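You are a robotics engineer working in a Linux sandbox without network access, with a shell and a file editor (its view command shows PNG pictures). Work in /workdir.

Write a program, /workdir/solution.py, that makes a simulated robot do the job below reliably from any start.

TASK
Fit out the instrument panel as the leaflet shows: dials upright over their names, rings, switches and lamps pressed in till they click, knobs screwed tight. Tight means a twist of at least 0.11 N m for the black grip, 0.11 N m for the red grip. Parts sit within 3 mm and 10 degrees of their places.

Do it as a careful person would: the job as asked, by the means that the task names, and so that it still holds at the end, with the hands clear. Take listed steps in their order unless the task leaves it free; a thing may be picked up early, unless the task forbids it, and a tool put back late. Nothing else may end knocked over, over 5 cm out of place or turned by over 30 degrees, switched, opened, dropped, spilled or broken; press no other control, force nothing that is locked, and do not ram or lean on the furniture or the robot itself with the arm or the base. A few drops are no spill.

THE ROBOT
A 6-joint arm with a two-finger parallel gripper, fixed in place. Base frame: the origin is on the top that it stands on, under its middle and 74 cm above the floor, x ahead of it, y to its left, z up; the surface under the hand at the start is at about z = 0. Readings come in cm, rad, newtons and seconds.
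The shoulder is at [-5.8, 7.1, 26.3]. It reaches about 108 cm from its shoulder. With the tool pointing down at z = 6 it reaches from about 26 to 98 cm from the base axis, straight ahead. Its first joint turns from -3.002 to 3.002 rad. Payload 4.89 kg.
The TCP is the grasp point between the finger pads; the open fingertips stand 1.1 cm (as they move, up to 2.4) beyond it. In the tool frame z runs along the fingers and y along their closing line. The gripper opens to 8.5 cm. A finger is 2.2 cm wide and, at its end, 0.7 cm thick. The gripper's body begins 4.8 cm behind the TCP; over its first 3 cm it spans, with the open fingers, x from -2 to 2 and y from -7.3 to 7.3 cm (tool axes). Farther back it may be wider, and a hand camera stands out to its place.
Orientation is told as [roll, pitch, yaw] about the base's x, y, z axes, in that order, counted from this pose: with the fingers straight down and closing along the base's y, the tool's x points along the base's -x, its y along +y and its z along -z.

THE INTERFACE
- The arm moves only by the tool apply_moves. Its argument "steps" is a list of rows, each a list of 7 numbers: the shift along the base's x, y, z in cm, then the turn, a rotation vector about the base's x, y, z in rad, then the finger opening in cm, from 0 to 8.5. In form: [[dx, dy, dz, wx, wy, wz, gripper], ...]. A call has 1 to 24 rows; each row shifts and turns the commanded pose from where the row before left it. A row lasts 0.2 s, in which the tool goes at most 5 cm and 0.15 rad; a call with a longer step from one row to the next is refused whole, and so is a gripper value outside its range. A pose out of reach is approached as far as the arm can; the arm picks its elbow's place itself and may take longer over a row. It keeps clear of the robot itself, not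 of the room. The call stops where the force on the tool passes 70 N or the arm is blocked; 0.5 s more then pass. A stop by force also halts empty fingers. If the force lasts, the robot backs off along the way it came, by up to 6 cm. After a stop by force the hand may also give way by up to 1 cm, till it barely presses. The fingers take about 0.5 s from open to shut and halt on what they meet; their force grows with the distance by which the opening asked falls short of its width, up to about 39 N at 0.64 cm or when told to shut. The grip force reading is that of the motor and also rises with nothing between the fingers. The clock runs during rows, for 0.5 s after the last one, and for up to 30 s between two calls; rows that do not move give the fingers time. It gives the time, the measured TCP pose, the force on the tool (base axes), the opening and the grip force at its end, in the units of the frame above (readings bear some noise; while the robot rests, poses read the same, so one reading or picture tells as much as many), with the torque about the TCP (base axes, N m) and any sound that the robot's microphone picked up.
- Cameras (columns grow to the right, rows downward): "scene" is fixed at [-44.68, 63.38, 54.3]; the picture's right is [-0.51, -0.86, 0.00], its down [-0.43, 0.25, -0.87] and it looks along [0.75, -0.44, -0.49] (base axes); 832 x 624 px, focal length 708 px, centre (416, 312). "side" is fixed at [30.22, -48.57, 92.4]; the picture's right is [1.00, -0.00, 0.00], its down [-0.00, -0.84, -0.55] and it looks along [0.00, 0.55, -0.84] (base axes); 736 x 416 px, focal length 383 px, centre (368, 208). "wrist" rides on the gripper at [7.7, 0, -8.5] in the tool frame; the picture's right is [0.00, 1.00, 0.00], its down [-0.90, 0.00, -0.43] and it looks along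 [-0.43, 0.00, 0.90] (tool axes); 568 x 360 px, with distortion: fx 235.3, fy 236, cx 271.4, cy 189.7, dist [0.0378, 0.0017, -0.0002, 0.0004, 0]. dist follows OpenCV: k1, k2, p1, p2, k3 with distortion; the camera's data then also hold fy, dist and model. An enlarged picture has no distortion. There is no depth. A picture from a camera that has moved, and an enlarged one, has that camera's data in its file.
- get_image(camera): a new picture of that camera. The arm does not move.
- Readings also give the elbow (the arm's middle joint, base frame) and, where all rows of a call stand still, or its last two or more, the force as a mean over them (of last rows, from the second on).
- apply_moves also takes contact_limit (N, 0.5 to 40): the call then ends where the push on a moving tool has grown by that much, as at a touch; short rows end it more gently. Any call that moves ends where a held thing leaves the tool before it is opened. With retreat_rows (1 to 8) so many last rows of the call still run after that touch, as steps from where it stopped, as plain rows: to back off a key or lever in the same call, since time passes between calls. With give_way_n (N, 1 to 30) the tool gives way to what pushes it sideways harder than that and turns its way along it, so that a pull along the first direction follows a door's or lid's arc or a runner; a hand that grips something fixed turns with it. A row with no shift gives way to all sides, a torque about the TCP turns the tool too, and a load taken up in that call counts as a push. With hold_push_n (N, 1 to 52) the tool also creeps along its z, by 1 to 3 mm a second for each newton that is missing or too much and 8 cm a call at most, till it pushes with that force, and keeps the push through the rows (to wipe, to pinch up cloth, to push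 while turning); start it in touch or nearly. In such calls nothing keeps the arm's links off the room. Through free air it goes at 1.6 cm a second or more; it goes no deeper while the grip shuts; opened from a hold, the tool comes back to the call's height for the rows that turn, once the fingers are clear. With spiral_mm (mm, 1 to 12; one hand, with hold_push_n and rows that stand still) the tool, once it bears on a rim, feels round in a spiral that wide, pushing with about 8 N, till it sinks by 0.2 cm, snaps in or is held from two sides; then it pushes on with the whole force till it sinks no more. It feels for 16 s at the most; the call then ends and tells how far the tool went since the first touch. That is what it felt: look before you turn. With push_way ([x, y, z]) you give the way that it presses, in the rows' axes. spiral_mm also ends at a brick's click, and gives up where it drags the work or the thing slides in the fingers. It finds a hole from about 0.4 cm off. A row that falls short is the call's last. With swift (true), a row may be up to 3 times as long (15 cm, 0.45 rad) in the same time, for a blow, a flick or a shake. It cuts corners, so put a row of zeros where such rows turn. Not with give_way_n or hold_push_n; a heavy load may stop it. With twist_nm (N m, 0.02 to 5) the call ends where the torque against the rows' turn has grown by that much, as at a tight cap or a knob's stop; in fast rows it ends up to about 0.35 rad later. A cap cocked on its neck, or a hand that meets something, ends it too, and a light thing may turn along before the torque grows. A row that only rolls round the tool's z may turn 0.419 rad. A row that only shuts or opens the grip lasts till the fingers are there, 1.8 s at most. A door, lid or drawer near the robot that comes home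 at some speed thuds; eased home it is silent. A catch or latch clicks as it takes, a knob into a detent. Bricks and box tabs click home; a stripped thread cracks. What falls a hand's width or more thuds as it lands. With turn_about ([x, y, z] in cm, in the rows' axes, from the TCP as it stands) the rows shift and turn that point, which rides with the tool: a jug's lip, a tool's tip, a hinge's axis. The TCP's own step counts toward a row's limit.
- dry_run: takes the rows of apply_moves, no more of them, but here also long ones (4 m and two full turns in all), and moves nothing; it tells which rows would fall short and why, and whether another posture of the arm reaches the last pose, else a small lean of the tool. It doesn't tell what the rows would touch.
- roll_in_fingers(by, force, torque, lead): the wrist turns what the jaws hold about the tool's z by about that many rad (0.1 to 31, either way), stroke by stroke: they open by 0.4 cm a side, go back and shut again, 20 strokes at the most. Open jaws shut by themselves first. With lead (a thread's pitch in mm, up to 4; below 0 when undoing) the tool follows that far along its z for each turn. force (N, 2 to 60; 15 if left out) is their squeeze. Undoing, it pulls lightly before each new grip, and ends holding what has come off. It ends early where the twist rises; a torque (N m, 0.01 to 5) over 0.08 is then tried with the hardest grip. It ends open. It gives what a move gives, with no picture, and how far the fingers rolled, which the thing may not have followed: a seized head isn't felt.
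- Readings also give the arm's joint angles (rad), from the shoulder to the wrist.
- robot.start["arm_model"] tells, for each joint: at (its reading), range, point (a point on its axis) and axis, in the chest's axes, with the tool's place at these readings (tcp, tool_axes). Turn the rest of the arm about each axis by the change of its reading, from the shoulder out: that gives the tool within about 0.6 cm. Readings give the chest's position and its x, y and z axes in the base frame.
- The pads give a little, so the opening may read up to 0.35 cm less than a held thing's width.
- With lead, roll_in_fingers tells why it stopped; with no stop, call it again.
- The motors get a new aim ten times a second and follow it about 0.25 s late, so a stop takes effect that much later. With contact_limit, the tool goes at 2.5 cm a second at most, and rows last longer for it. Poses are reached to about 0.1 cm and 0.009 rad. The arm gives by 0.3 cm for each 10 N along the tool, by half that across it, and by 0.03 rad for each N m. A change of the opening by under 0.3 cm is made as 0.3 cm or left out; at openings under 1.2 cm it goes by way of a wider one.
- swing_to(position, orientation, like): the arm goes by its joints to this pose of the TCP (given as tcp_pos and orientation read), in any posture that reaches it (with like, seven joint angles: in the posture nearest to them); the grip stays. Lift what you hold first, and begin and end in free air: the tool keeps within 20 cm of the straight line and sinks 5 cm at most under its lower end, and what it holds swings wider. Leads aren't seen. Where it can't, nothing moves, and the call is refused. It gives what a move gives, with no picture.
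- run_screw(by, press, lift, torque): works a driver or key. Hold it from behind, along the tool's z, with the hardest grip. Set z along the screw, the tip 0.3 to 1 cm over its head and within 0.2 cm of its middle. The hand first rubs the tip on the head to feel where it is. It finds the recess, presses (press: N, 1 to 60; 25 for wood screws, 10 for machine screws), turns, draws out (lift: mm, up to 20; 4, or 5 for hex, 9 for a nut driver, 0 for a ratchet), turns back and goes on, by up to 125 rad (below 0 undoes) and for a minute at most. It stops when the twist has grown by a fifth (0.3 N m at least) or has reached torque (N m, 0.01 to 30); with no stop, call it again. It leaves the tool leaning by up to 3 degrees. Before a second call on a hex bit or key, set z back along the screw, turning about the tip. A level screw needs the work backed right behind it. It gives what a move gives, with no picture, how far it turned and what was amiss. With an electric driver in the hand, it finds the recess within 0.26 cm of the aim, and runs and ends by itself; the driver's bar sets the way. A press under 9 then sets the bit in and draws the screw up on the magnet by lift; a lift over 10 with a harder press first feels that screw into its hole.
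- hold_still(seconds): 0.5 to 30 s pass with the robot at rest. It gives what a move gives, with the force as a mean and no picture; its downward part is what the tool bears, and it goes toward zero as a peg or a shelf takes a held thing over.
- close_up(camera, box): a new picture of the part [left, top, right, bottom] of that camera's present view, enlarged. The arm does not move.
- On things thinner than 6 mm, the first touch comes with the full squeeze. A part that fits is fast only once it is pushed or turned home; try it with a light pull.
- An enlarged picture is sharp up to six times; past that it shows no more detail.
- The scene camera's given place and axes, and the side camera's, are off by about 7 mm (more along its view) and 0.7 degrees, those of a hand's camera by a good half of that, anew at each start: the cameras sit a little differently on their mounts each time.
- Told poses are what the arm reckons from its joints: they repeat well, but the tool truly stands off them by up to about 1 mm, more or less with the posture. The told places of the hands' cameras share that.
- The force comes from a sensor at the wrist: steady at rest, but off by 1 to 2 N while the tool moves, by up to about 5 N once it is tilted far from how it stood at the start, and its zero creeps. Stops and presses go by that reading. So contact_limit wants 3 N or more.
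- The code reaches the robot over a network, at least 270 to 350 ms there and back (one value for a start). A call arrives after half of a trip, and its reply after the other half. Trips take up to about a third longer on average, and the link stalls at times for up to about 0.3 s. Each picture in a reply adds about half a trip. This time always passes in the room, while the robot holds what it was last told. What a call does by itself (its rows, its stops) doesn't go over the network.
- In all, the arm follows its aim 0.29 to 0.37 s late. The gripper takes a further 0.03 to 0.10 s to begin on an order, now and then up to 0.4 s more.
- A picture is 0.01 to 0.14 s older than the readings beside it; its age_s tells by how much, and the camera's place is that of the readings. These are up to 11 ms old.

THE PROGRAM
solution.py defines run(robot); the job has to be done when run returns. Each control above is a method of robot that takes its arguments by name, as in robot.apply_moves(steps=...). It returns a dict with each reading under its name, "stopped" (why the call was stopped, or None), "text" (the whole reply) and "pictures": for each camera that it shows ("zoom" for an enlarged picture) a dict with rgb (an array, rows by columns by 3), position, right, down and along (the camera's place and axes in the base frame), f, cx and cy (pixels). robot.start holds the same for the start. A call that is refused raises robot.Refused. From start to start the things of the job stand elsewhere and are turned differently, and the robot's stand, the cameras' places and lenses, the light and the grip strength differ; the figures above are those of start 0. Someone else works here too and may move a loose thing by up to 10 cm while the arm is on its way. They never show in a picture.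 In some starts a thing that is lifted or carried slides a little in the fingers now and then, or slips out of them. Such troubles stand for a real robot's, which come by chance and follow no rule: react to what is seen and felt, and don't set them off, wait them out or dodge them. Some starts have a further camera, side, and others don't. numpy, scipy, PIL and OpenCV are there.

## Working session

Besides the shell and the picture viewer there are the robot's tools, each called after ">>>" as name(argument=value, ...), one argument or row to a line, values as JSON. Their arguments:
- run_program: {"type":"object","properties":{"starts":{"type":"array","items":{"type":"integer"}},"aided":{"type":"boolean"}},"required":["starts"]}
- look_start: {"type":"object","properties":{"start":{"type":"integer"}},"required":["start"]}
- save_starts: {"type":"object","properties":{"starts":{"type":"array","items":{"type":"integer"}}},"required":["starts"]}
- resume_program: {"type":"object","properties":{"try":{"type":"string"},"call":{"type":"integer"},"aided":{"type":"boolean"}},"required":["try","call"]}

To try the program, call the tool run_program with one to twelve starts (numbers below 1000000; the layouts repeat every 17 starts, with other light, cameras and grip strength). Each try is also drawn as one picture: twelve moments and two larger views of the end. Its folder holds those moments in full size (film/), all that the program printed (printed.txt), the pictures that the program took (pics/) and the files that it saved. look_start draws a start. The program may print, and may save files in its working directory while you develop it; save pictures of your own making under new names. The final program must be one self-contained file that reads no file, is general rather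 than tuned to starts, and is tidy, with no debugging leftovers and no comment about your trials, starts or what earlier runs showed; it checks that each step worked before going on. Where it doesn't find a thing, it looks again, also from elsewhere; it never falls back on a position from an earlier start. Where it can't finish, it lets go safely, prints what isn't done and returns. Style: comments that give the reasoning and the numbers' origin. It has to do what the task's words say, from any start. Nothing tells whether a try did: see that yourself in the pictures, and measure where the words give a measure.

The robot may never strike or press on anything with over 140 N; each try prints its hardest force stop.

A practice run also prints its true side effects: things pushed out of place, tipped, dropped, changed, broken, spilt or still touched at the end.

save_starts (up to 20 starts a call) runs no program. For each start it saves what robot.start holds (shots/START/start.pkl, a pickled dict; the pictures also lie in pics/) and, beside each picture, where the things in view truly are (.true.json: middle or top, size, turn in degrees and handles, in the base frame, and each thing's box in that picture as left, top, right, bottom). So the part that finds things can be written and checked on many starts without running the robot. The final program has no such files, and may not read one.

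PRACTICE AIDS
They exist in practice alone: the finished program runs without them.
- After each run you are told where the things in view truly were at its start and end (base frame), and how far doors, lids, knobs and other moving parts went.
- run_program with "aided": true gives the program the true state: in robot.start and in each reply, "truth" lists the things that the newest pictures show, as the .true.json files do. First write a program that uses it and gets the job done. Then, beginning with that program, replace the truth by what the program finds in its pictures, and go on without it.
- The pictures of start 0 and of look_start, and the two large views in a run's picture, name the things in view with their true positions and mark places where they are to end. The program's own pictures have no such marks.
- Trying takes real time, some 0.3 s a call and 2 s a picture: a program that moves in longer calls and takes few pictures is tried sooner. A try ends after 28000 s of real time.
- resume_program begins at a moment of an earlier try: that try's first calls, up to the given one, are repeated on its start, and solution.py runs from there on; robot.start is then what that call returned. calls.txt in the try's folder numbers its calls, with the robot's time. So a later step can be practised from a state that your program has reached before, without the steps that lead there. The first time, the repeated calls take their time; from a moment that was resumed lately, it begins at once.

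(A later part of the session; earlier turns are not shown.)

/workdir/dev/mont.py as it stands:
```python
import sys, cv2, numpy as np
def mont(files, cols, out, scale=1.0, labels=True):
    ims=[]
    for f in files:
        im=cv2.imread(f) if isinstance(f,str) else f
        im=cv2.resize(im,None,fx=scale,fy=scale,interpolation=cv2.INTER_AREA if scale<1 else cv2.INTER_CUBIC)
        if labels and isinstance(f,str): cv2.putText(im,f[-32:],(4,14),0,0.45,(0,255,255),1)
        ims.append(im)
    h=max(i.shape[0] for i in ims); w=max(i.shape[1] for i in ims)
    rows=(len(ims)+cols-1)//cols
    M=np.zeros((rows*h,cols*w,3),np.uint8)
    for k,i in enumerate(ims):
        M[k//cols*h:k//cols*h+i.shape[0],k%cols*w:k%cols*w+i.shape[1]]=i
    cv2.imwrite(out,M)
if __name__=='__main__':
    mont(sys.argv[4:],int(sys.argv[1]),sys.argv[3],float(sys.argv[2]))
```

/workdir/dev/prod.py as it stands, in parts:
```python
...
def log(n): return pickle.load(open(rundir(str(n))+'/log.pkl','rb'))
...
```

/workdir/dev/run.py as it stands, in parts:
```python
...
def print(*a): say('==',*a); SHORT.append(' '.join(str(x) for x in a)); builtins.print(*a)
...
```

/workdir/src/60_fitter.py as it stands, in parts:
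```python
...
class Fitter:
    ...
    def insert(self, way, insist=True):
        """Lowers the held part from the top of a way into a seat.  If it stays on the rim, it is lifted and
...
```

```bash
cd /workdir && cat src/25_room.py src/30_panel.py
```

```text
# ---------------------------------------------------------------------------------------------
# Keeping clear of things
# ---------------------------------------------------------------------------------------------

class Solid:
    """A convex body, as the planes that bound it."""

    def __init__(self, normals, offsets):
        size = np.linalg.norm(normals, axis=1)
        self.normals, self.offsets = np.array(normals) / size[:, None], np.array(offsets) / size

    def distance(self, points):
        """Never more than the true distance; below zero inside."""
        return (points @ self.normals.T - self.offsets).max(-1)

    def hides(self, eye, points):
        """Whether the body cuts the lines from the eye to the points."""
        start, slope = self.normals @ eye - self.offsets, (points - eye) @ self.normals.T
        crossing = -start / np.where(abs(slope) < 1e-9, 1e-9, slope)
        enter = np.where(slope < 0, crossing, 0.0).max(-1)
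        return enter < np.where(slope >= 0, crossing, 0.995).min(-1)


def prism(outline, bottom, top):
    """An upright body over a convex outline that runs anticlockwise."""
    outline = np.asarray(outline, float)
    sides = np.roll(outline, -1, 0) - outline
    normals = np.c_[sides[:, 1], -sides[:, 0]]
    return Solid(np.r_[at_height(normals, 0.0), [[0, 0, 1], [0, 0, -1]]],
                 np.r_[(normals * outline).sum(1), top, -bottom])


def post(centre, radius, bottom, top):
    return prism(np.asarray(centre)[:2] + radius / np.cos(np.pi / 12) * unit(np.arange(12) * np.pi / 6), bottom, top)


def block(centre, angle, half, bottom, top):
    corners = np.array([[1, -1], [1, 1], [-1, 1], [-1, -1]]) * half
    return prism(np.asarray(centre)[:2] + corners @ turn2(angle).T, bottom, top)


# The robot's own stand, measured from pictures: a plate that overhangs the bench, its round
# foot, and the arm's base on it.
STAND = [block((2.25, -4.75), 0.0, (13.9, 16.9), 6.8, 10.1), post((0, 0), 12.0, -1, 7), post((6, 0), 7.6, 10, 33)]


def hand_points(gap):
    """Points on the hand's skin in the tool frame, from its data and from side pictures."""
    reach, half = tip_reach(gap), gap / 2
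    sections = [(half, reach), (half + 0.7, reach)]
    sections += [(y, reach - back) for y in (half, half + 1.35) for back in (0.65, 1.7, 2.8, 3.9)]
    points = [(x, y, z) for x in (-1.1, 0, 1.1) for y, z in sections]
    points += [(x, y, z) for x in (-1.4, 1.4) for y, z in ((half + 3.2, reach - 5), (half / 2 + 5, -6.5), (6.8, -9.5))]
    points += [(x, y, z) for x in (-2, 2) for y in (0, 3) for z in (-4.8, -7.5)]
    points += [(*(r * unit(a)), z) for r, z in ((3.8, -10.3), (3.8, -14), (4, -18), (6, -24))
               for a in np.arange(5) * np.pi / 4]
    box = [(-5.3, -8.5), (-5.3, -10.4), (-5.3, -12.3), (-3, -8.5)]      # at its back
    camera = [(6.5, -9.5), (8.8, -8.4), (9.7, -10.6), (7.5, -11.7), (5, -11.3)]
    points += [(x, y, z) for outline, half in ((box, 2.0), (camera, 1.4)) for x, z in outline for y in (0, half)]
    return np.r_[points, np.array(points) * [1, -1, 1]]


def clearance(points, solids):
    return min((solid.distance(points).min() for solid in solids), default=np.inf)


def between(start, goal, count=None):
    """Poses along the straight line, ending at the goal, by default a row apart; headings are taken
    as they stand."""
    shift, turn, tilt = goal.p - start.p, goal.heading - start.heading, goal.lean - start.lean
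    count = count or int(np.ceil(max(np.linalg.norm(shift) / 4.2, np.hypot(turn, tilt) / 0.135) - 1e-6))
    return [Pose(start.p + shift * t, start.heading + turn * t, start.lean + tilt * t)
            for t in np.arange(1, count + 1) / count]


class Mover:
    """Takes the hand, with what it holds, from place to place through free air."""

    def __init__(self, arm):
        self.arm, self.kin = arm, arm.kin
        self.solids = list(STAND)
        self.load = np.zeros((0, 3))    # points on the held thing, in the tool frame
        self.floor = 30.0               # how high to stay over whatever is not among the solids
        self.swing_bearing = 0.0

    def skin(self, poses, gap=None):
        points = np.r_[hand_points(self.arm.gap if gap is None else gap), self.load]
        return np.array([points @ pose.R.T + pose.p for pose in poses])

    def round_base(self, start, goal, inner, outer):
        """A way that first gets the hand upright between two distances from the first axis, where it
        is free to turn, and follows an arc there."""
        axis = self.kin.shoulder[:2]
        ends = [Pose([np.clip(self.kin.radius(pose.p), inner, outer), self.kin.bearing(pose.p), pose.p[2]],
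                     pose.heading) for pose in (start, goal)]
        length = np.linalg.norm((ends[1].p - ends[0].p) * [1, max(ends[0].p[0], ends[1].p[0]), 1])
        count = int(max(length / 4.2, abs(goal.heading - start.heading) / 0.135)) + 1
        arc = [Pose(at_height(axis + pose.p[0] * unit(pose.p[1]), pose.p[2]), pose.heading)
               for pose in ends[:1] + between(*ends, count)]
        return between(start, arc[0]) + arc[1:] + between(arc[-1], goal)

    def routes(self, start, goal, posture):
        """Yields lists of poses from start to goal, lowest first: up, across, down."""
        first, last = self.kin.joints(start, posture), self.kin.allows(goal, posture)
        if first is None or last is None:
            return
        # The hand turns the way round that keeps its last joint within range.
        turn = (last[0] - first[0]) - (last[6] - first[6])
        goal = Pose(goal.p, start.heading + turn + wrap(goal.heading - start.heading - turn), goal.lean)
        low = self.floor - min(self.skin([Pose((0, 0, 0), 0.0, lean)])[..., 2].min()
                               for lean in (start.lean, goal.lean))
        room = min(1.2, clearance(self.skin([start, goal]), self.solids) - 0.1)
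        for rise in ((0, 0), (0, 2), (2, 0), (2, 2), (0, 4.5), (4.5, 0), (4.5, 4.5),
                     (0, 8), (8, 0), (8, 8), (13, 13), (18, 18)):
            up, over = start.at(max(start.p[2], low + rise[0])), goal.at(max(goal.p[2], low + rise[1]))
            for inner in (None, 25.0, 31.0, 37.0):
                across = (between(up, over) if inner is None
                          else self.round_base(up, over, inner, 85.0 if posture == USUAL else 52.0))
                route = between(start, up) + across + between(over, goal) or [goal]
                if self.passes(start, route, posture, room):
                    yield route

    def passes(self, start, route, posture, room):
        before = self.kin.joints(start, posture)
        for pose in route:
            joints = self.kin.allows(pose, posture, -0.04)
            if joints is None or abs(joints - before).max() > 1.0:
                return False
            before = joints
        fine = [pose for a, b in zip([start] + route, route) for pose in between(a, b, 2)]
        return clearance(self.skin(fine), self.solids) > room

    def can_reach(self, start, goal, posture):
        return next(self.routes(start, goal, posture), None) is not None

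    def route_to(self, goal, gap=None):
        """The first route from here that the robot's dry run passes too, or None."""
        routes = islice(self.routes(self.arm.pose, goal, self.arm.posture), 4)
        return next((route for route in routes if self.arm.in_reach(route, gap=gap)), None)

    def follow(self, route, gap=None):
        if route is not None and not self.arm.go(*route, gap=gap):
            raise Trouble("the way was cut short")
        return route is not None

    def reach(self, goal, posture=None, gap=None, then=()):
        """Moves to a pose through free air, if need be by way of a home pose.  False if there is no
        way, or if the poses `then` are out of reach from there; raises Trouble if the move was stopped."""
        posture = posture or self.arm.posture
        homes = (home for home in self.homes() if self.can_reach(home, goal, posture))
        if posture != self.arm.posture and (next(homes, None) is None or not self.swing()):
            return False
        route = self.route_to(goal, gap)
        if route is None and not self.can_reach(self.arm.pose, goal, posture):
            if any(self.follow(self.route_to(home)) for home in self.homes() if self.can_reach(home, goal, posture)):
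                route = self.route_to(goal, gap)
        if route is None or (then and not self.arm.in_reach(route, then, gap)):
            return False
        return self.follow(route, gap)

    def homes(self):
        """Poses in front of the arm that both postures reach."""
        for turn in (0.0, -0.35, 0.35, -0.7, 0.7):
            bearing = self.swing_bearing + turn
            yield Pose(at_height(self.kin.shoulder[:2] + 33 * unit(bearing), 19.0), bearing - 0.4 + np.pi / 2)

    def hop(self, joints):
        """Swings to these joint angles; False if that is refused.  The loss of a held thing is no
        reason to stay half way round."""
        p, R = self.kin.place(joints)
        orientation = Rotation.from_matrix(R @ FINGERS_DOWN).as_euler("xyz")
        try:
            reply = self.arm.call("swing_to", position=p.tolist(), orientation=orientation.tolist(),
                                  like=joints.tolist())
        except Trouble:
            return False
        self.arm.aim_p, self.arm.aim_R = p + self.arm.shift, R
        if reply["stopped"] and "held thing" not in reply["text"]:
            self.arm.resync()
            raise Trouble("the wrist's swing was stopped")
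        return True

    def swing(self):
        """Changes the wrist's posture.  Hops along the straight line between the two sets of joint
        angles keep the swing on a known way, on which the hand rises.  Half way the tool lies
        level, and swing_to takes a held thing past there only in a short hop."""
        posture = self.arm.posture
        points = np.r_[hand_points(self.arm.gap), self.load]
        for home in self.homes():
            first, last = self.kin.allows(home, posture), self.kin.allows(home, -posture)
            if first is None or last is None:
                continue
            way = [self.kin.place(joints) for joints in np.linspace(first, last, 13)]
            if (clearance(np.array([points @ R.T + p for p, R in way]), self.solids) < 4
                    or not self.follow(self.route_to(home))):
                continue
            shares = (0.0, 0.33, 0.47, 0.53, 0.67, 1.0) if len(self.load) else (0.0, 0.33, 0.67, 1.0)
            hops = [first + (last - first) * share for share in shares]
            refused = next((count for count in range(1, len(hops)) if not self.hop(hops[count])), None)
            if refused is None:
                return True
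            if not all(self.hop(joints) for joints in hops[:refused - 1][::-1]):
                raise Trouble("the wrist cannot swing back")
        return False


# ---------------------------------------------------------------------------------------------
# The panel
# ---------------------------------------------------------------------------------------------

# The panel's drawing, measured from pictures: x to the reader's right, y up, from the keyhole.
PANEL_TOP, STUD_TOP = 3.9, 6.85
DIAL_SEATS = {"fuel": (-13.7, 0.2), "speed": (-7.8, 6.0), "horizon": (0.0, 7.2),
              "altitude": (7.8, 6.0), "engine": (13.7, 0.2)}
DIAL_HOLE = 2.11
LAMP_SEATS = {"red": (-4.5, 0.0), "green": (4.5, 0.0)}
STUDS = {"black": (-10.5, -5.5), "red": (10.5, -5.5)}
SLOTS = [(-4.5, -5.02), (0.0, -5.02), (4.5, -5.02)]
SLOT_HALF = (0.64, 0.94)
# The leaflet's steps in their order: which part goes where on the panel.
STEPS = ([(name + " gauge", seat) for name, seat in DIAL_SEATS.items()]
         + [("bezel ring", seat) for seat in DIAL_SEATS.values()]
         + [("toggle", seat) for seat in SLOTS]
         + [(name + " lens", seat) for name, seat in LAMP_SEATS.items()]
         + [(name + " knob", seat) for name, seat in STUDS.items()]
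         + [("starter key", (0.0, 0.0))])
PANEL_OUTLINE = np.r_[[[18.0, -7.9]], unit(np.linspace(0, np.pi, 19)) * [18.0, 11.6], [[-18.0, -7.9]]]


def panel_edges():
    """Points on the empty panel's sharp edges with their normals, in the panel's frame."""
    circles = [(seat, DIAL_HOLE) for seat in DIAL_SEATS.values()]
    circles += [(seat, r) for seat in LAMP_SEATS.values() for r in (1.36, 1.04)]
    circles += [(seat, 1.21) for seat in STUDS.values()]
    around = unit(np.arange(32) * np.pi / 16)
    points = [np.array(centre) + r * around for centre, r in circles]
    normals = [around] * len(circles)
    for centre in SLOTS:
        for normal in unit(np.arange(4) * np.pi / 2):
            along = np.linspace(-0.7, 0.7, 5)[:, None] * [-normal[1], normal[0]]
            points.append(centre + (normal + along) * SLOT_HALF)
            normals.append(np.tile(normal, (5, 1)))
    return np.concatenate(points), np.concatenate(normals)


def strongest_edges(view, points, normals, reach):
    """The pixel of the strongest colour change within `reach` along each 3D normal."""
    steps = np.linspace(-reach, reach, 41)
    uv = view.project(points[:, None] + steps[:, None] * normals[:, None])
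    change = np.linalg.norm(gaussian_filter1d(view.sample(uv), 1.5, axis=1, order=1, mode="nearest"), axis=2)
    peak = change.argmax(1)
    good = view.inside(uv).all(1) & (peak > 2) & (peak < 38) & (change.max(1) > 0.8)
    row, peak = np.arange(len(peak)), np.clip(peak, 1, 39)
    before, top, after = change[row, peak - 1], change[row, peak], change[row, peak + 1]
    offset = 0.5 * (before - after) / (before - 2 * top + after - 1e-9)
    return uv[row, peak] + offset[:, None] * (uv[row, peak + 1] - uv[row, peak - 1]) / 2, good


class Panel:
    def __init__(self, origin, angle):
        self.origin, self.angle = np.array(origin, float), float(angle)

    def to_base(self, xy):
        return np.asarray(xy, float) @ turn2(self.angle).T + self.origin

    def from_base(self, xy):
        return (np.asarray(xy, float)[..., :2] - self.origin) @ turn2(self.angle)


def align_edges(view, panel, points, normals):
    """Where the panel's edge points lie in one picture.  Tries all the shifts, turns and sizes that
    a rough pose and an uncalibrated camera leave open, so as not to settle on a neighbouring edge."""
    field = edge_field(plan_view(view, panel.origin, 24.0, 0.08, PANEL_TOP, 0.12), 0.08, 0.5)
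    shifts = level_grid((0, 0), 2.1, 0.15).reshape(-1, 1, 2)
    trials = []
    for angle in panel.angle + np.linspace(-0.06, 0.06, 7):
        ways = unit(2 * (np.arctan2(normals[::2, 1], normals[::2, 0]) + angle))
        for size in np.linspace(0.94, 1.06, 7):
            placed = size * points @ turn2(angle).T
            scores = (sample(field, (placed[::2] + shifts + 24.0) / 0.08) * ways).sum((1, 2))
            trials.append((scores.max(), panel.origin + placed + shifts[scores.argmax()]))
    return max(trials, key=lambda trial: trial[0])[1]


def fit_panel(views, panel):
    """Fits the panel's pose and the errors of the arm's readings to edges in the hand camera's views.
    Returns both, and the share of the edge points in view that lie within 0.6 mm."""
    points, normals = panel_edges()
    x = np.r_[panel.origin, panel.angle, np.zeros(len(ERROR_SIZES))]

    def misses(y, found):
        """An error of its stated size counts like one edge that is 0.3 mm off."""
        trial = Panel(y[:2], y[2])
        return np.concatenate([((trial.from_base(view.correct(y[3:]).on_level(uv, PANEL_TOP)) - points[good])
                                * normals[good]).sum(1) for view, uv, good in found] + [0.03 * y[3:] / ERROR_SIZES])

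    for attempt, reach in enumerate((0.25, 0.25, 0.2, 0.15)):
        trial, found, in_view = Panel(x[:2], x[2]), [], 0
        for view in views:
            view.correct(x[3:])
            placed = align_edges(view, trial, points, normals) if attempt == 0 else trial.to_base(points)
            placed = at_height(placed, PANEL_TOP)
            uv, good = strongest_edges(view, placed, at_height(normals @ turn2(x[2]).T, 0.0), reach)
            in_view += view.inside(view.project(placed), 8).sum()
            if good.any():
                found.append((view, uv[good], good))
        if not found:
            return panel, x[3:], 0.0
        x = least_squares(misses, x, args=(found,), loss="soft_l1" if attempt == 0 else "cauchy",
                          f_scale=reach / 4, x_scale="jac").x
    return Panel(x[:2], x[2]), x[3:], (abs(misses(x, found)) < 0.06).sum() / max(in_view, 60)


def bench_colour(colours):
    """The bench is the commonest bright, nearly grey surface; its colour shows the light's cast."""
    colours = colours.reshape(-1, 3)
    brightest = colours.max(1)
    grey = colours[(np.ptp(colours, axis=1) < 0.3 * brightest) & (brightest > 0.6 * np.percentile(brightest, 90))]
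    return np.median(grey if len(grey) > 20 else colours, axis=0) + 1


def spot_panel(view, centre, half, step):
    """The best match of the panel's green shape within a square: (score up to 1, Panel)."""
    grid = level_grid(centre, half, step)
    points = at_height(grid, PANEL_TOP)
    seen = view.in_sight(points)
    if seen.sum() < 100:
        return 0.0, None
    colours = view.sample(view.project(points))
    logs = np.log((colours + 4) / bench_colour(colours[seen]))
    # Against the bench the paint is less than 0.7 as bright and some 15 % greener.
    green = np.clip((logs[..., 1] - (logs[..., 0] + logs[..., 2]) / 2 - 0.04) / 0.06, 0, 1) * (logs[..., 1] < -0.3)
    evidence = ((2 * green - 1) * seen).astype(np.float32)
    best = (0.0, None)
    for angle in np.arange(0, 2 * np.pi, np.radians(4)):
        local = level_grid((0, 0), 23.0, step) @ turn2(angle)
        outside = prism(PANEL_OUTLINE, -1, 1).distance(at_height(local, 0.0))
        paint = outside < 0
        for seat in DIAL_SEATS.values():
            paint &= np.linalg.norm(local - seat, axis=-1) > DIAL_HOLE
        bare = ~paint & (outside < 2.5)
        kernel = (paint / paint.sum() - bare / bare.sum()) / 2
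        score = cv2.filter2D(evidence, -1, kernel.astype(np.float32), borderType=cv2.BORDER_CONSTANT)
        if score.max() > best[0]:
            best = (float(score.max()), Panel(grid[np.unravel_index(score.argmax(), score.shape)], angle))
    return best
```

```bash
cd /workdir && ls runs/059_start13012 runs/059_start13012/pics | head -120; cat runs/059_start13012/printed.txt; tail -40 runs/059_start13012/calls.txt | cut -c1-150
```

```text
runs/059_start13012:
calls.txt
film
film.png
pics
printed.txt
solution.py

runs/059_start13012/pics:
000_scene.json
000_scene.png
000_side.json
000_side.png
000_wrist.json
000_wrist.png
005_wrist.json
005_wrist.png
006_zoom.json
006_zoom.png
009_zoom.json
009_zoom.png
013_zoom.json
013_zoom.png
016_zoom.json
016_zoom.png
021_zoom.json
021_zoom.png
025_zoom.json
025_zoom.png
035_zoom.json
035_zoom.png
039_zoom.json
039_zoom.png
049_wrist.json
049_wrist.png
053_wrist.json
053_wrist.png
059_wrist.json
059_wrist.png
064_wrist.json
064_wrist.png
071_wrist.json
071_wrist.png
074_wrist.json
074_wrist.png
078_wrist.json
078_wrist.png
083_wrist.json
083_wrist.png
084_zoom.json
084_zoom.png
100_wrist.json
100_wrist.png
101_zoom.json
101_zoom.png
105_wrist.json
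105_wrist.png
108_wrist.json
108_wrist.png
112_wrist.json
112_wrist.png
115_wrist.json
115_wrist.png
119_wrist.json
119_wrist.png
122_wrist.json
122_wrist.png
126_wrist.json
126_wrist.png
131_wrist.json
131_wrist.png
136_wrist.json
136_wrist.png
141_wrist.json
141_wrist.png
144_wrist.json
144_wrist.png
148_wrist.json
148_wrist.png
151_wrist.json
151_wrist.png
157_wrist.json
157_wrist.png
160_wrist.json
160_wrist.png
165_wrist.json
165_wrist.png
171_wrist.json
171_wrist.png
174_wrist.json
174_wrist.png
177_wrist.json
177_wrist.png
181_wrist.json
181_wrist.png
184_wrist.json
184_wrist.png
187_wrist.json
187_wrist.png
191_wrist.json
191_wrist.png
194_wrist.json
194_wrist.png
197_wrist.json
197_wrist.png
200_wrist.json
200_wrist.png
204_wrist.json
204_wrist.png
207_wrist.json
207_wrist.png
211_wrist.json
211_wrist.png
214_wrist.json
214_wrist.png
218_wrist.json
218_wrist.png
222_wrist.json
222_wrist.png
225_wrist.json
Stopped at the fuel gauge: it could not be gripped.
Not fitted: fuel gauge, speed gauge, horizon gauge, altitude gauge, engine gauge, bezel ring, bezel ring, bezel ring, bezel ring, bezel ring, toggle, toggle, toggle, red lens, green lens, black knob, red knob, starter key.
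302 632.6 s apply_moves
303 635.5 s apply_moves
304 635.8 s close_up
305 636.3 s dry_run
306 640.7 s apply_moves
307 641.0 s close_up
308 649.0 s dry_run
309 650.8 s apply_moves
310 651.2 s close_up
311 651.7 s dry_run
312 656.1 s apply_moves
313 656.4 s close_up
314 656.9 s dry_run
315 662.8 s apply_moves
316 665.6 s apply_moves
317 665.9 s close_up
318 676.8 s get_image
319 678.9 s dry_run
320 683.3 s apply_moves
321 683.6 s get_image
322 686.6 s dry_run
323 688.0 s apply_moves
324 688.4 s get_image
325 691.5 s dry_run
326 692.9 s apply_moves
327 693.2 s get_image
328 696.3 s dry_run
329 697.8 s apply_moves
330 698.1 s get_image
331 701.1 s dry_run
332 702.5 s apply_moves
333 702.8 s get_image
334 705.8 s dry_run
335 707.3 s apply_moves
336 707.6 s get_image
337 710.6 s dry_run
338 712.0 s apply_moves
339 712.3 s get_image
340 715.2 s dry_run
341 718.9 s apply_moves
```

View /workdir/runs/059_start13012/film.png

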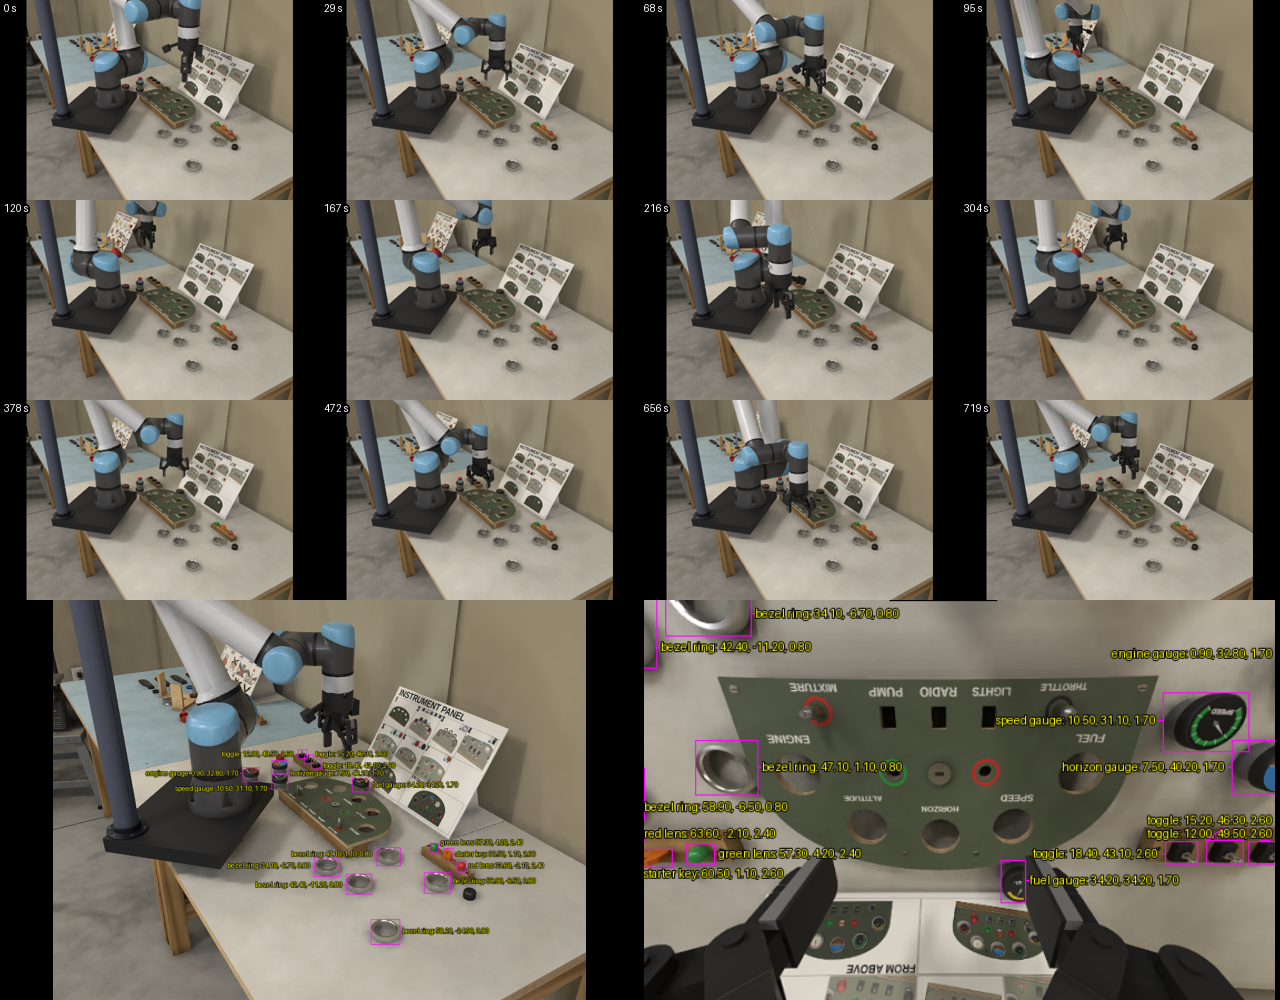

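```bash
cd /workdir && cat dev/show.py; ls runs/059_start13012/pics/*.png | wc -l; ls runs/059_start13012/pics/*.png | tail -40 | xargs -n1 basename | tr '\n' ' '; ls dev; ls shots
```

```text
import sys,pickle,cv2,glob,numpy as np
sys.path.insert(0,'/workdir/dev')
from mont import mont
def rundir(a):
    a=str(a)
    if a=='last': return sorted(glob.glob('/workdir/runs/*'))[-1]
    if ':' in a: n,s=a.split(':'); return '/workdir/runs/%03d_start%s'%(int(n),s)
    return glob.glob('/workdir/runs/%03d_*'%int(a))[0]
if __name__=='__main__':
    cols=int(sys.argv[2]); W=int(sys.argv[3]); ims=[]
    for run in sys.argv[1].split(','):
        L=pickle.load(open(rundir(run)+'/log.pkl','rb')); idx=[]
        for a in sys.argv[4:]:
            if a[0].isdigit():
                a=a.split('-'); idx+=list(range(int(a[0]),int(a[-1])+1))
            else: idx+=[i for i,l in enumerate(L) if a in l['tag']]
        for i in idx:
            if i>=len(L): continue
            im=L[i]['pic']['rgb'][...,::-1]; s=min(W/im.shape[1],W*.7/im.shape[0]); im=cv2.resize(im,None,fx=s,fy=s,interpolation=cv2.INTER_AREA if s<1 else cv2.INTER_CUBIC)
            cv2.putText(im,'%d %s'%(i,L[i]['tag']),(4,14),0,0.5,(0,255,255),1); ims.append(im)
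    mont(ims,cols,'/workdir/dev/m1.png')
103
257_wrist.png 260_zoom.png 263_zoom.png 266_zoom.png 270_zoom.png 273_zoom.png 277_zoom.png 281_zoom.png 284_zoom.png 287_zoom.png 290_zoom.png 294_zoom.png 298_zoom.png 301_zoom.png 304_zoom.png 308_zoom.png 312_zoom.png 315_zoom.png 319_zoom.png 323_zoom.png 326_zoom.png 329_zoom.png 334_zoom.png 337_zoom.png 340_zoom.png 343_zoom.png 347_zoom.png 351_zoom.png 354_zoom.png 357_zoom.png 360_zoom.png 365_zoom.png 366_wrist.png 369_wrist.png 372_wrist.png 376_wrist.png 379_wrist.png 382_wrist.png 385_wrist.png 388_wrist.png base.py
cal1.pkl
devlog.py
drops.py
ends.py
exp1.py
exp10.py
exp11.py
exp12.py
exp13.py
exp14.py
exp15.py
exp16.py
exp17.py
exp18.py
exp2.py
exp3.py
exp4.py
exp5.py
exp6.py
exp7.py
exp8.py
exp9.py
fake.py
fall1.py
fits.py
ft.py
fv.py
held.py
jcal.py
jcal2.py
k22.py
kin.py
lay.py
leaf.py
lens.py
links.py
m1.png
m2.png
m3.png
mkresume.py
mont.py
odd.sh
post.py
probe.py
prod.py
pt.py
res17.py
res18.py
ringcases.pkl
ringdata.py
ringdial.py
ringdial2.py
ringreach.py
ringreach2.py
run.py
show.py
slides.py
stress.py
summ.py
t1.py
t10.py
t11.py
t12.py
t13.py
t14.py
t15.py
t16.py
t17.py
t18.py
t19.py
t2.py
t20.py
t21.py
t22.py
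t3.py
t4.py
t5.py
t6.py
t7.py
t8.py
t9.py
vis.py
wedge.py
0
1
10
11
12
13
14
15
16
2
3
4
5
6
7
8
9
```

```bash
cd /workdir && cat dev/leaf.py | head -60; cat dev/mont.py; python3 - <<'E'
import sys,cv2
sys.path.insert(0,'dev')
from mont import mont
d='runs/059_start13012/pics/'
ims=[]
for n in ['005_wrist','083_wrist','084_zoom','100_wrist','101_zoom','105_wrist','108_wrist','112_wrist','388_wrist']:
    im=cv2.imread(d+n+'.png'); s=min(520/im.shape[1],360/im.shape[0]); im=cv2.resize(im,None,fx=s,fy=s); cv2.putText(im,n,(4,14),0,.5,(0,255,255),1); ims.append(im)
mont(ims,3,'dev/m1.png')
E
```

```text
from prod import *
ims=[]
for r in ['35:%d'%s for s in range(7004,7014)]+['46:%d'%s for s in (10200,10201,10202,10203,10206,10210,10211,10215)]:
    L=log(r); o,a=extra(r)['panel']; P=Panel(o,a); v=lview(L[0])
    im=dortho(v,P.to_base((0,14)),a,0.0,30,12,0.14)
    for y in (14,16,18,20): cv2.line(im,(0,int((26-y)/0.14)),(50,int((26-y)/0.14)),(0,0,255),1); cv2.line(im,(190,int((26-y)/0.14)),(240,int((26-y)/0.14)),(0,0,255),1)
    cv2.putText(im,'%s L%d'%(r,int(r[3:])%17),(4,14),0,0.5,(0,255,255),1); ims.append(im)
mont(ims,4,'/workdir/dev/m1.png')
import sys, cv2, numpy as np
def mont(files, cols, out, scale=1.0, labels=True):
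    ims=[]
    for f in files:
        im=cv2.imread(f) if isinstance(f,str) else f
        im=cv2.resize(im,None,fx=scale,fy=scale,interpolation=cv2.INTER_AREA if scale<1 else cv2.INTER_CUBIC)
        if labels and isinstance(f,str): cv2.putText(im,f[-32:],(4,14),0,0.45,(0,255,255),1)
        ims.append(im)
    h=max(i.shape[0] for i in ims); w=max(i.shape[1] for i in ims)
    rows=(len(ims)+cols-1)//cols
    M=np.zeros((rows*h,cols*w,3),np.uint8)
    for k,i in enumerate(ims):
        M[k//cols*h:k//cols*h+i.shape[0],k%cols*w:k%cols*w+i.shape[1]]=i
    cv2.imwrite(out,M)
if __name__=='__main__':
    mont(sys.argv[4:],int(sys.argv[1]),sys.argv[3],float(sys.argv[2]))
```

View /workdir/dev/m1.png

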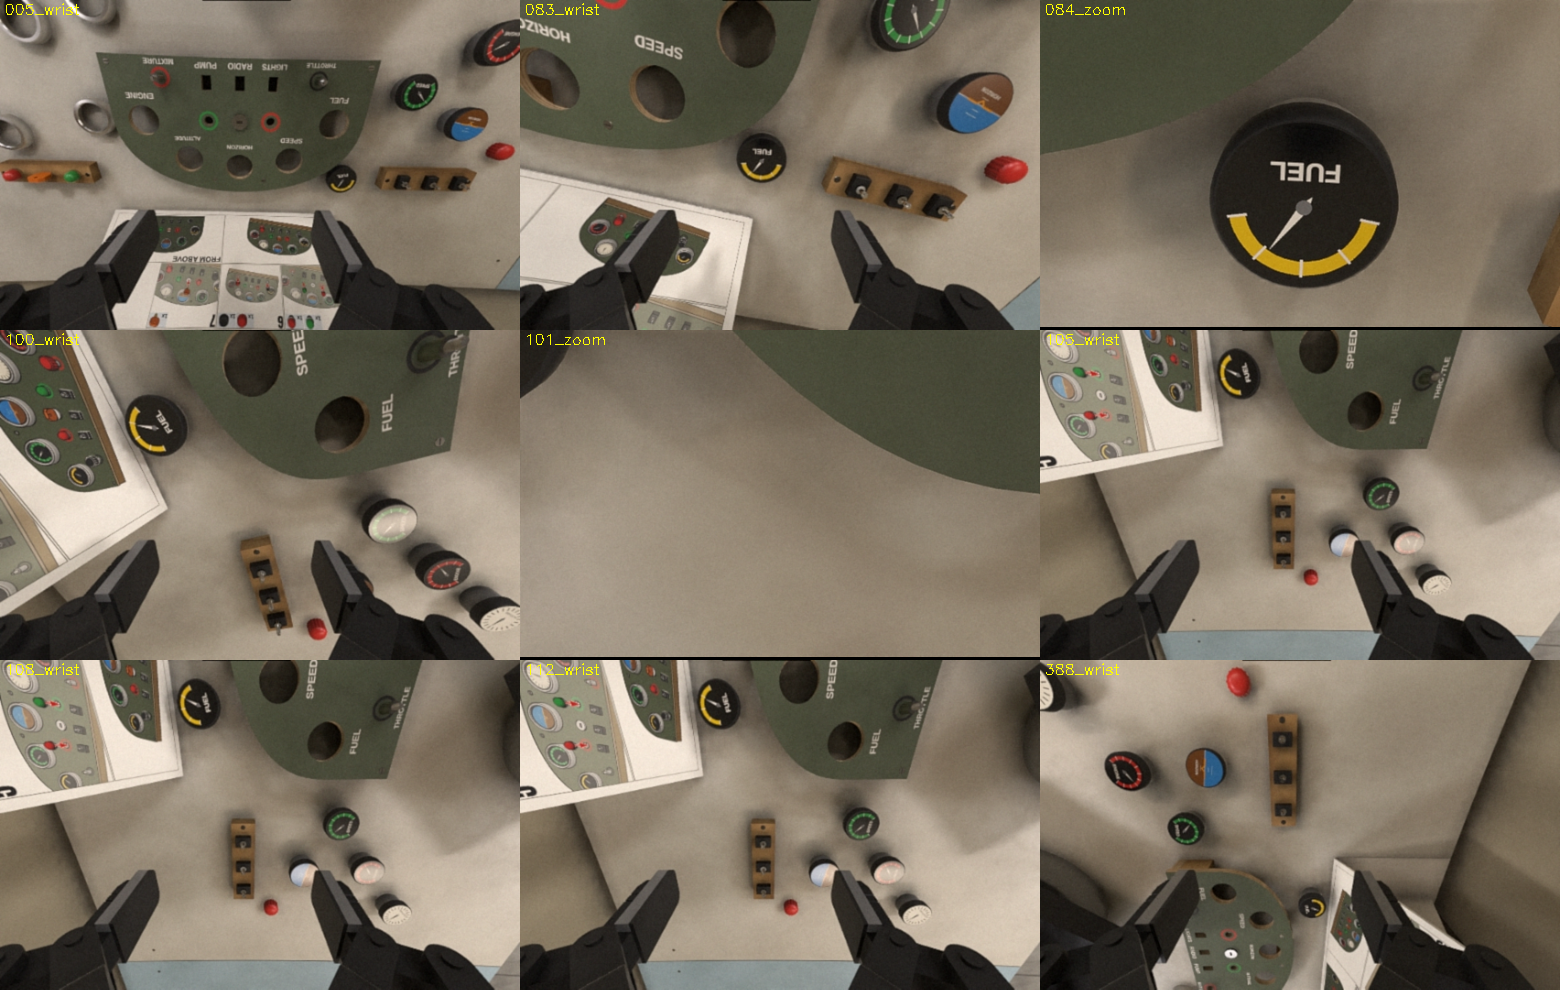

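```bash
cd /workdir/dev && cat prod.py | head -60; python3 leaf.py; ls ../shots/3 ../shots/3/pics; python3 -c "
import json,glob
for f in glob.glob('../shots/3/pics/*scene.true.json'): print(open(f).read()[:1500])"
```

```text
import sys,glob,pickle
sys.path.insert(0,'/workdir/dev')
for _f in sorted(glob.glob('/workdir/src/*.py')): exec(compile(open(_f).read(),_f,'exec'))
from mont import mont
from show import rundir
def log(n): return pickle.load(open(rundir(str(n))+'/log.pkl','rb'))
def lview(l):
    v=HandView.__new__(HandView); View.__init__(v,l['pic']); v.tool_p=l.get('tool_p'); v.tool_R=l.get('tool_R'); v.gap=l.get('gap'); v.shift=np.zeros(3)
    v.told_c,v.told_R=v.c,v.R
    if 'c' in l: v.c,v.R=l['c'],l['R']
    elif l.get('err') is not None: v.c=v.c+v.R@l['err'][:3]; v.R=v.R@Rotation.from_rotvec(l['err'][3:]).as_matrix()
    return v
def dortho(v,c,ang,z,hw,hh,res):
    xs=np.arange(-hw,hw+1e-6,res); ys=np.arange(hh,-hh-1e-6,-res)
    P=np.stack(np.meshgrid(xs,ys),-1)@turn2(ang).T+np.asarray(c)[:2]
    return np.clip(sample(v.rgb,v.project(at_height(P,z))),0,255).astype(np.uint8)[...,::-1].copy()

def extra(n): return pickle.load(open(rundir(str(n))+'/extra.pkl','rb'))
def white_of(L): return np.median([bench_colour(l['pic']['rgb'][::4,::4].astype(float)) for l in L if l['tag']=='look_around'],axis=0)
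def draw_part(im,v,p,col=(0,255,255),rise=0):
    uv,_=outline(v,p.points+[0,0,rise],40)
    for q in uv: cv2.circle(im,tuple(np.round(q*16).astype(int).tolist()),12,col,-1,cv2.LINE_AA,4)
../shots/3:
pics
start.pkl

../shots/3/pics:
000_scene.json
000_scene.png
000_scene.true.json
000_side.json
000_side.png
000_side.true.json
000_wrist.json
000_wrist.png
000_wrist.true.json
{"time_s": 0.0, "things": [{"name": "fuel gauge", "centre": [76.3, -28.9, 1.7], "size": [4.8, 4.8, 3.4], "yaw": -153.0, "tilt": 0, "foot_top_z": [0.0, 3.4], "box": [308, 380, 341, 413]}, {"name": "speed gauge", "centre": [77.0, -11.8, 1.7], "size": [4.8, 4.8, 3.4], "yaw": 164.0, "tilt": 0, "foot_top_z": [0.0, 3.4], "box": [415, 401, 450, 437]}, {"name": "horizon gauge", "centre": [85.3, -29.4, 1.7], "size": [4.8, 4.8, 3.4], "yaw": 155.0, "tilt": 0, "foot_top_z": [0.0, 3.4], "box": [275, 407, 310, 443]}, {"name": "altitude gauge", "centre": [98.4, -18.5, 1.7], "size": [4.8, 4.8, 3.4], "yaw": -101.0, "tilt": 0, "foot_top_z": [0.0, 3.4], "box": [302, 472, 342, 515]}, {"name": "engine gauge", "centre": [89.6, -11.5, 1.7], "size": [4.8, 4.8, 3.4], "yaw": 170.0, "tilt": 0, "foot_top_z": [0.0, 3.4], "box": [383, 447, 421, 487]}, {"name": "starter key", "centre": [23.0, -38.5, 2.6], "size": [2.4, 0.6, 4.0], "yaw": 180.0, "tilt": 0, "foot_top_z": [0.6, 4.6], "box": [393, 256, 400, 270]}, {"name": "bezel ring", "centre": [42.2, -8.5, 0.8], "size": [5.5, 5.4, 1.6], "yaw": 145.0, "tilt": 0, "foot_top_z": [0.0, 1.6], "box": [500, 323, 532, 343]}, {"name": "bezel ring", "centre": [25.2, -10.0, 0.8], "size": [5.5, 5.4, 1.6], "yaw": -148.0, "tilt": 0, "foot_top_z": [0.0, 1.6], "box": [516, 288, 545, 306]}, {"name": "bezel ring", "centre": [24.8, -20.5, 0.8], "size": [5.5, 5.4, 1.6], "yaw": -143.0, "tilt": 0, "foot_top_z":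 [0.0, 1.6], "box": [464, 281, 493, 298]}, {"name": "bezel ring", "cent
```

View /workdir/dev/m1.png

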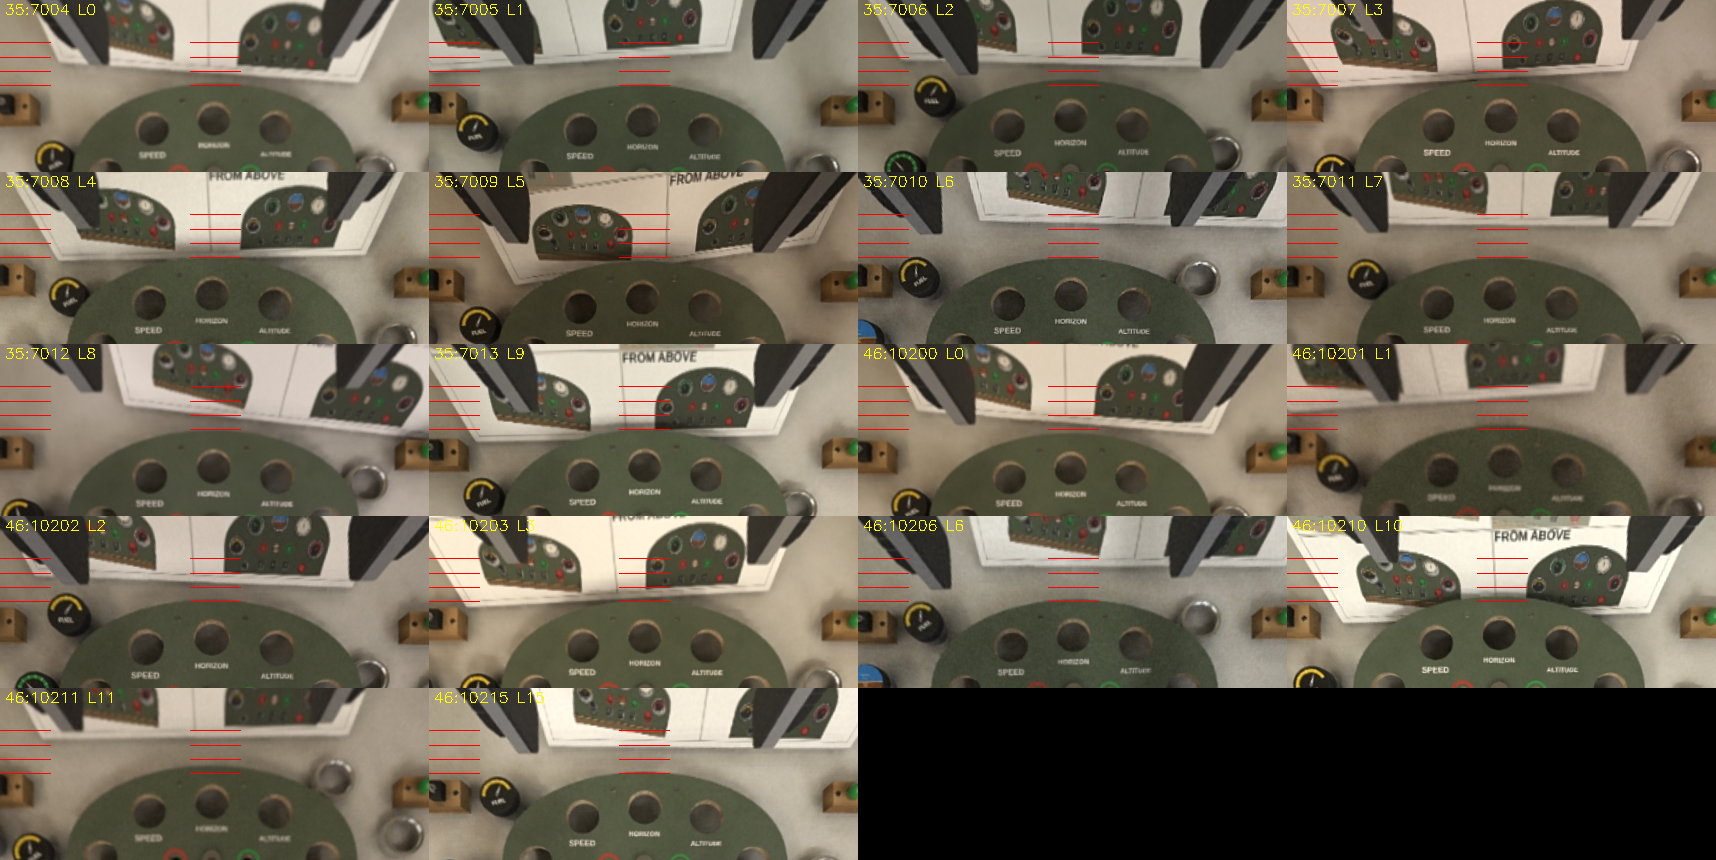

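```bash
cd /workdir && cat src/10_geom.py | sed -n 1,150p; sed -n '/class HandView/,/^class Arm/p' src/20_arm.py; cd dev; python3 - <<'E'
from prod import *
L=log('46:10206')
print([(i,l['tag']) for i,l in enumerate(L)][:24])
E
ls /workdir/runs | grep -c .; ls /workdir/runs/*/log.pkl | wc -l
```

```text
import re
from collections import namedtuple
from contextlib import suppress
from functools import cached_property
from itertools import islice

import cv2
import numpy as np
from scipy.ndimage import gaussian_filter1d
from scipy.optimize import least_squares
from scipy.spatial.transform import Rotation

# Lengths are in cm, angles in rad and forces in N throughout.


class Trouble(Exception):
    """A step did not work as it should."""


def wrap(angle):
    return (angle + np.pi) % (2 * np.pi) - np.pi


def unit(angle):
    """Level unit vector(s) in the plane."""
    return np.stack([np.cos(angle), np.sin(angle)], -1)


def turn2(angle):
    c, s = np.cos(angle), np.sin(angle)
    return np.array([[c, -s], [s, c]])


def turn3(angle):
    return Rotation.from_rotvec([0, 0, angle]).as_matrix()


def at_height(xy, z):
    xy = np.asarray(xy, float)[..., :2]
    return np.concatenate([xy, np.broadcast_to(z, xy.shape[:-1])[..., None]], -1)


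def sample(image, uv):
    """An image's values at pixel places of any shape; zero outside it."""
    flat = np.asarray(uv, np.float32).reshape(-1, 2)
    count, width = len(flat), 1024   # remap takes no side longer than 32767
    grid = np.zeros((-(-max(count, 1) // width) * width, 2), np.float32)
    grid[:count] = flat
    values = cv2.remap(image, grid.reshape(-1, width, 2), None, cv2.INTER_LINEAR)
    return values.reshape((-1,) + image.shape[2:])[:count].reshape(uv.shape[:-1] + image.shape[2:])


FINGERS_DOWN = np.diag([-1.0, 1.0, -1.0])


def tool_axes(orientation):
    return Rotation.from_euler("xyz", orientation).as_matrix() @ FINGERS_DOWN


class Pose:
    """A tool pose.  The hand camera looks along `heading`, the jaws close across it, and
    `lean` swings the fingers about their closing line towards the camera's side."""

    def __init__(self, position, heading, lean=0.0):
        self.p, self.heading, self.lean = np.array(position, float), float(heading), float(lean)
        self.R = tool_axes([0.0, self.lean, self.heading])

    def shifted(self, shift):
        return Pose(self.p + shift, self.heading, self.lean)

    def at(self, z):
        return Pose(at_height(self.p, z), self.heading, self.lean)


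class View:
    """One picture with its camera."""

    def __init__(self, picture):
        self.rgb = picture["rgb"]
        u, _, vt = np.linalg.svd(np.array([picture["right"], picture["down"], picture["along"]], float).T)
        self.c, self.R = np.array(picture["position"], float), u @ vt
        self.f = np.array([picture["f"], picture.get("fy", picture["f"])])
        # The told centre counts from the picture's corner, arrays from the first pixel's middle.
        self.centre = np.array([picture["cx"], picture["cy"]]) - 0.5
        self.dist = np.array(picture.get("dist", np.zeros(5)), float)
        self.size = np.array(self.rgb.shape[1::-1])

    @cached_property
    def smooth(self):
        return cv2.GaussianBlur(self.rgb.astype(np.float32), (0, 0), 0.7)

    def project(self, points):
        q = (np.asarray(points, float) - self.c) @ self.R
        depth = np.maximum(q[..., 2], 1e-3)
        x, y = np.clip(q[..., 0] / depth, -9, 9), np.clip(q[..., 1] / depth, -9, 9)
        k1, k2, p1, p2, k3 = self.dist
        r2 = x * x + y * y
        k = 1 + r2 * (k1 + r2 * (k2 + r2 * k3))
        bent = np.stack([x * k + 2 * p1 * x * y + p2 * (r2 + 2 * x * x),
                         y * k + 2 * p2 * x * y + p1 * (r2 + 2 * y * y)], -1)
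        return bent * self.f + self.centre

    def inside(self, uv, margin=2):
        return ((uv >= margin) & (uv <= self.size - 1 - margin)).all(-1)

    def in_sight(self, points):
        return ((points - self.c) @ self.R[:, 2] > 1) & self.inside(self.project(points))

    def rays(self, uv):
        flat = ((np.asarray(uv, float) - self.centre) / self.f).reshape(-1, 1, 2)
        if self.dist.any():
            flat = cv2.undistortPoints(flat, np.eye(3), self.dist)
        return at_height(flat.reshape(-1, 2), 1.0) @ self.R.T

    def on_level(self, uv, z):
        """Where the pixels' rays meet the level plane at height z."""
        rays = self.rays(uv)
        return (self.c + rays * ((z - self.c[2]) / rays[:, 2])[:, None])[:, :2]

    def sample(self, uv):
        return sample(self.smooth, uv)


def level_grid(centre, half, step, angle=0.0):
    """Points of a level grid about `centre`, as rows by columns by 2, y growing with the rows."""
    nx, ny = np.round(np.broadcast_to(half, 2) / step).astype(int)
    grid = np.stack(np.meshgrid(np.arange(-nx, nx + 1), np.arange(-ny, ny + 1)), -1) * step
    return grid @ turn2(angle).T + np.asarray(centre)[:2]


def pixel_size(view, point):
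    """How many cm a pixel spans at a point."""
    return float((point - view.c) @ view.R[:, 2] / view.f[0])


def plan_view(view, centre, half, step, z, blur):
    """The level plane at height z as seen from straight above, blurred to about `blur` cm."""
    image = view.sample(view.project(at_height(level_grid(centre, half, step), z)))
    more = blur ** 2 - (1.1 * pixel_size(view, at_height(centre, z))) ** 2
    return cv2.GaussianBlur(image, (0, 0), np.sqrt(more) / step) if more > 0 else image


def edge_field(image, step, faint):
    """Edge directions as vectors of double the angle (so that light-to-dark equals dark-to-light),
    whose length nears 1 where the colours change by much more than the share `faint` per cm."""
    dy, dx = np.gradient(np.log(image + 12), step, axis=(0, 1))
    strength = (dx * dx + dy * dy).mean(-1) + faint ** 2
    return np.dstack([(dx * dx - dy * dy).mean(-1) / strength, (2 * dx * dy).mean(-1) / strength]).astype(np.float32)
class HandView(View):
    """A picture from the hand camera, taken as the arm stands now."""

    def __init__(self, picture, arm):
        super().__init__(picture)
        self.kin, self.joints, self.gap = arm.kin, np.array(arm.reading["joint angles"]), arm.width
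        self.told_c, self.told_R = self.c, self.R
        self.tool_R = self.R @ arm.camera_axes.T
        self.tool_p = self.c - self.tool_R @ arm.camera_at
        self.correct(arm.errors)

    def correct(self, errors):
        self.shift, turn = self.kin.stands_off(self.joints, errors)
        self.c = self.tool_p + self.shift + turn @ (self.told_c + self.told_R @ errors[:3] - self.tool_p)
        self.R = turn @ self.told_R @ Rotation.from_rotvec(errors[3:6]).as_matrix()
        return self

    @cached_property
    def hand(self):
        """The pixels that the fingers and the gripper's body take up."""
        mask = np.zeros(self.rgb.shape[:2], np.uint8)
        reach, half = tip_reach(self.gap), self.gap / 2
        pad = [(x, y, z) for x in (-1.15, 1.15) for y in (half - 0.03, half + 1.45) for z in (reach + 0.05, reach - 4)]
        link = [(x, y, z) for x in (-2, 2) for y, z in ((half, reach - 3.7), (half + 3.3, reach - 4), (7, -7), (0, -7))]
        body = [(x, y, z) for x in (-2.1, 2.1) for y in (0, 4) for z in (-4.6, -7)]
        for corners in (pad, link, body):
            for side in (1, -1):
                uv = self.project(np.array(corners) * [1, side, 1] @ self.tool_R.T + self.tool_p + self.shift)
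                cv2.fillConvexPoly(mask, cv2.convexHull(np.clip(uv, -9e3, 9e3).round().astype(np.int32)), 255)
        return mask

    def in_sight(self, points):
        return super().in_sight(points) & (sample(self.hand, self.project(points)) == 0)


class Arm:
[(0, 'measure_panel'), (1, 'measure_panel'), (2, 'measure_panel'), (3, 'measure_panel'), (4, 'measure_panel'), (5, 'measure_panel'), (6, 'measure_panel'), (7, 'measure_panel'), (8, 'measure_panel'), (9, 'measure_panel'), (10, 'look'), (11, 'look'), (12, 'look'), (13, 'look'), (14, 'look'), (15, 'look'), (16, 'look'), (17, 'close_look'), (18, 'close_look'), (19, 'look'), (20, 'close_look'), (21, 'look'), (22, 'close_look'), (23, 'look')]
232
173
```

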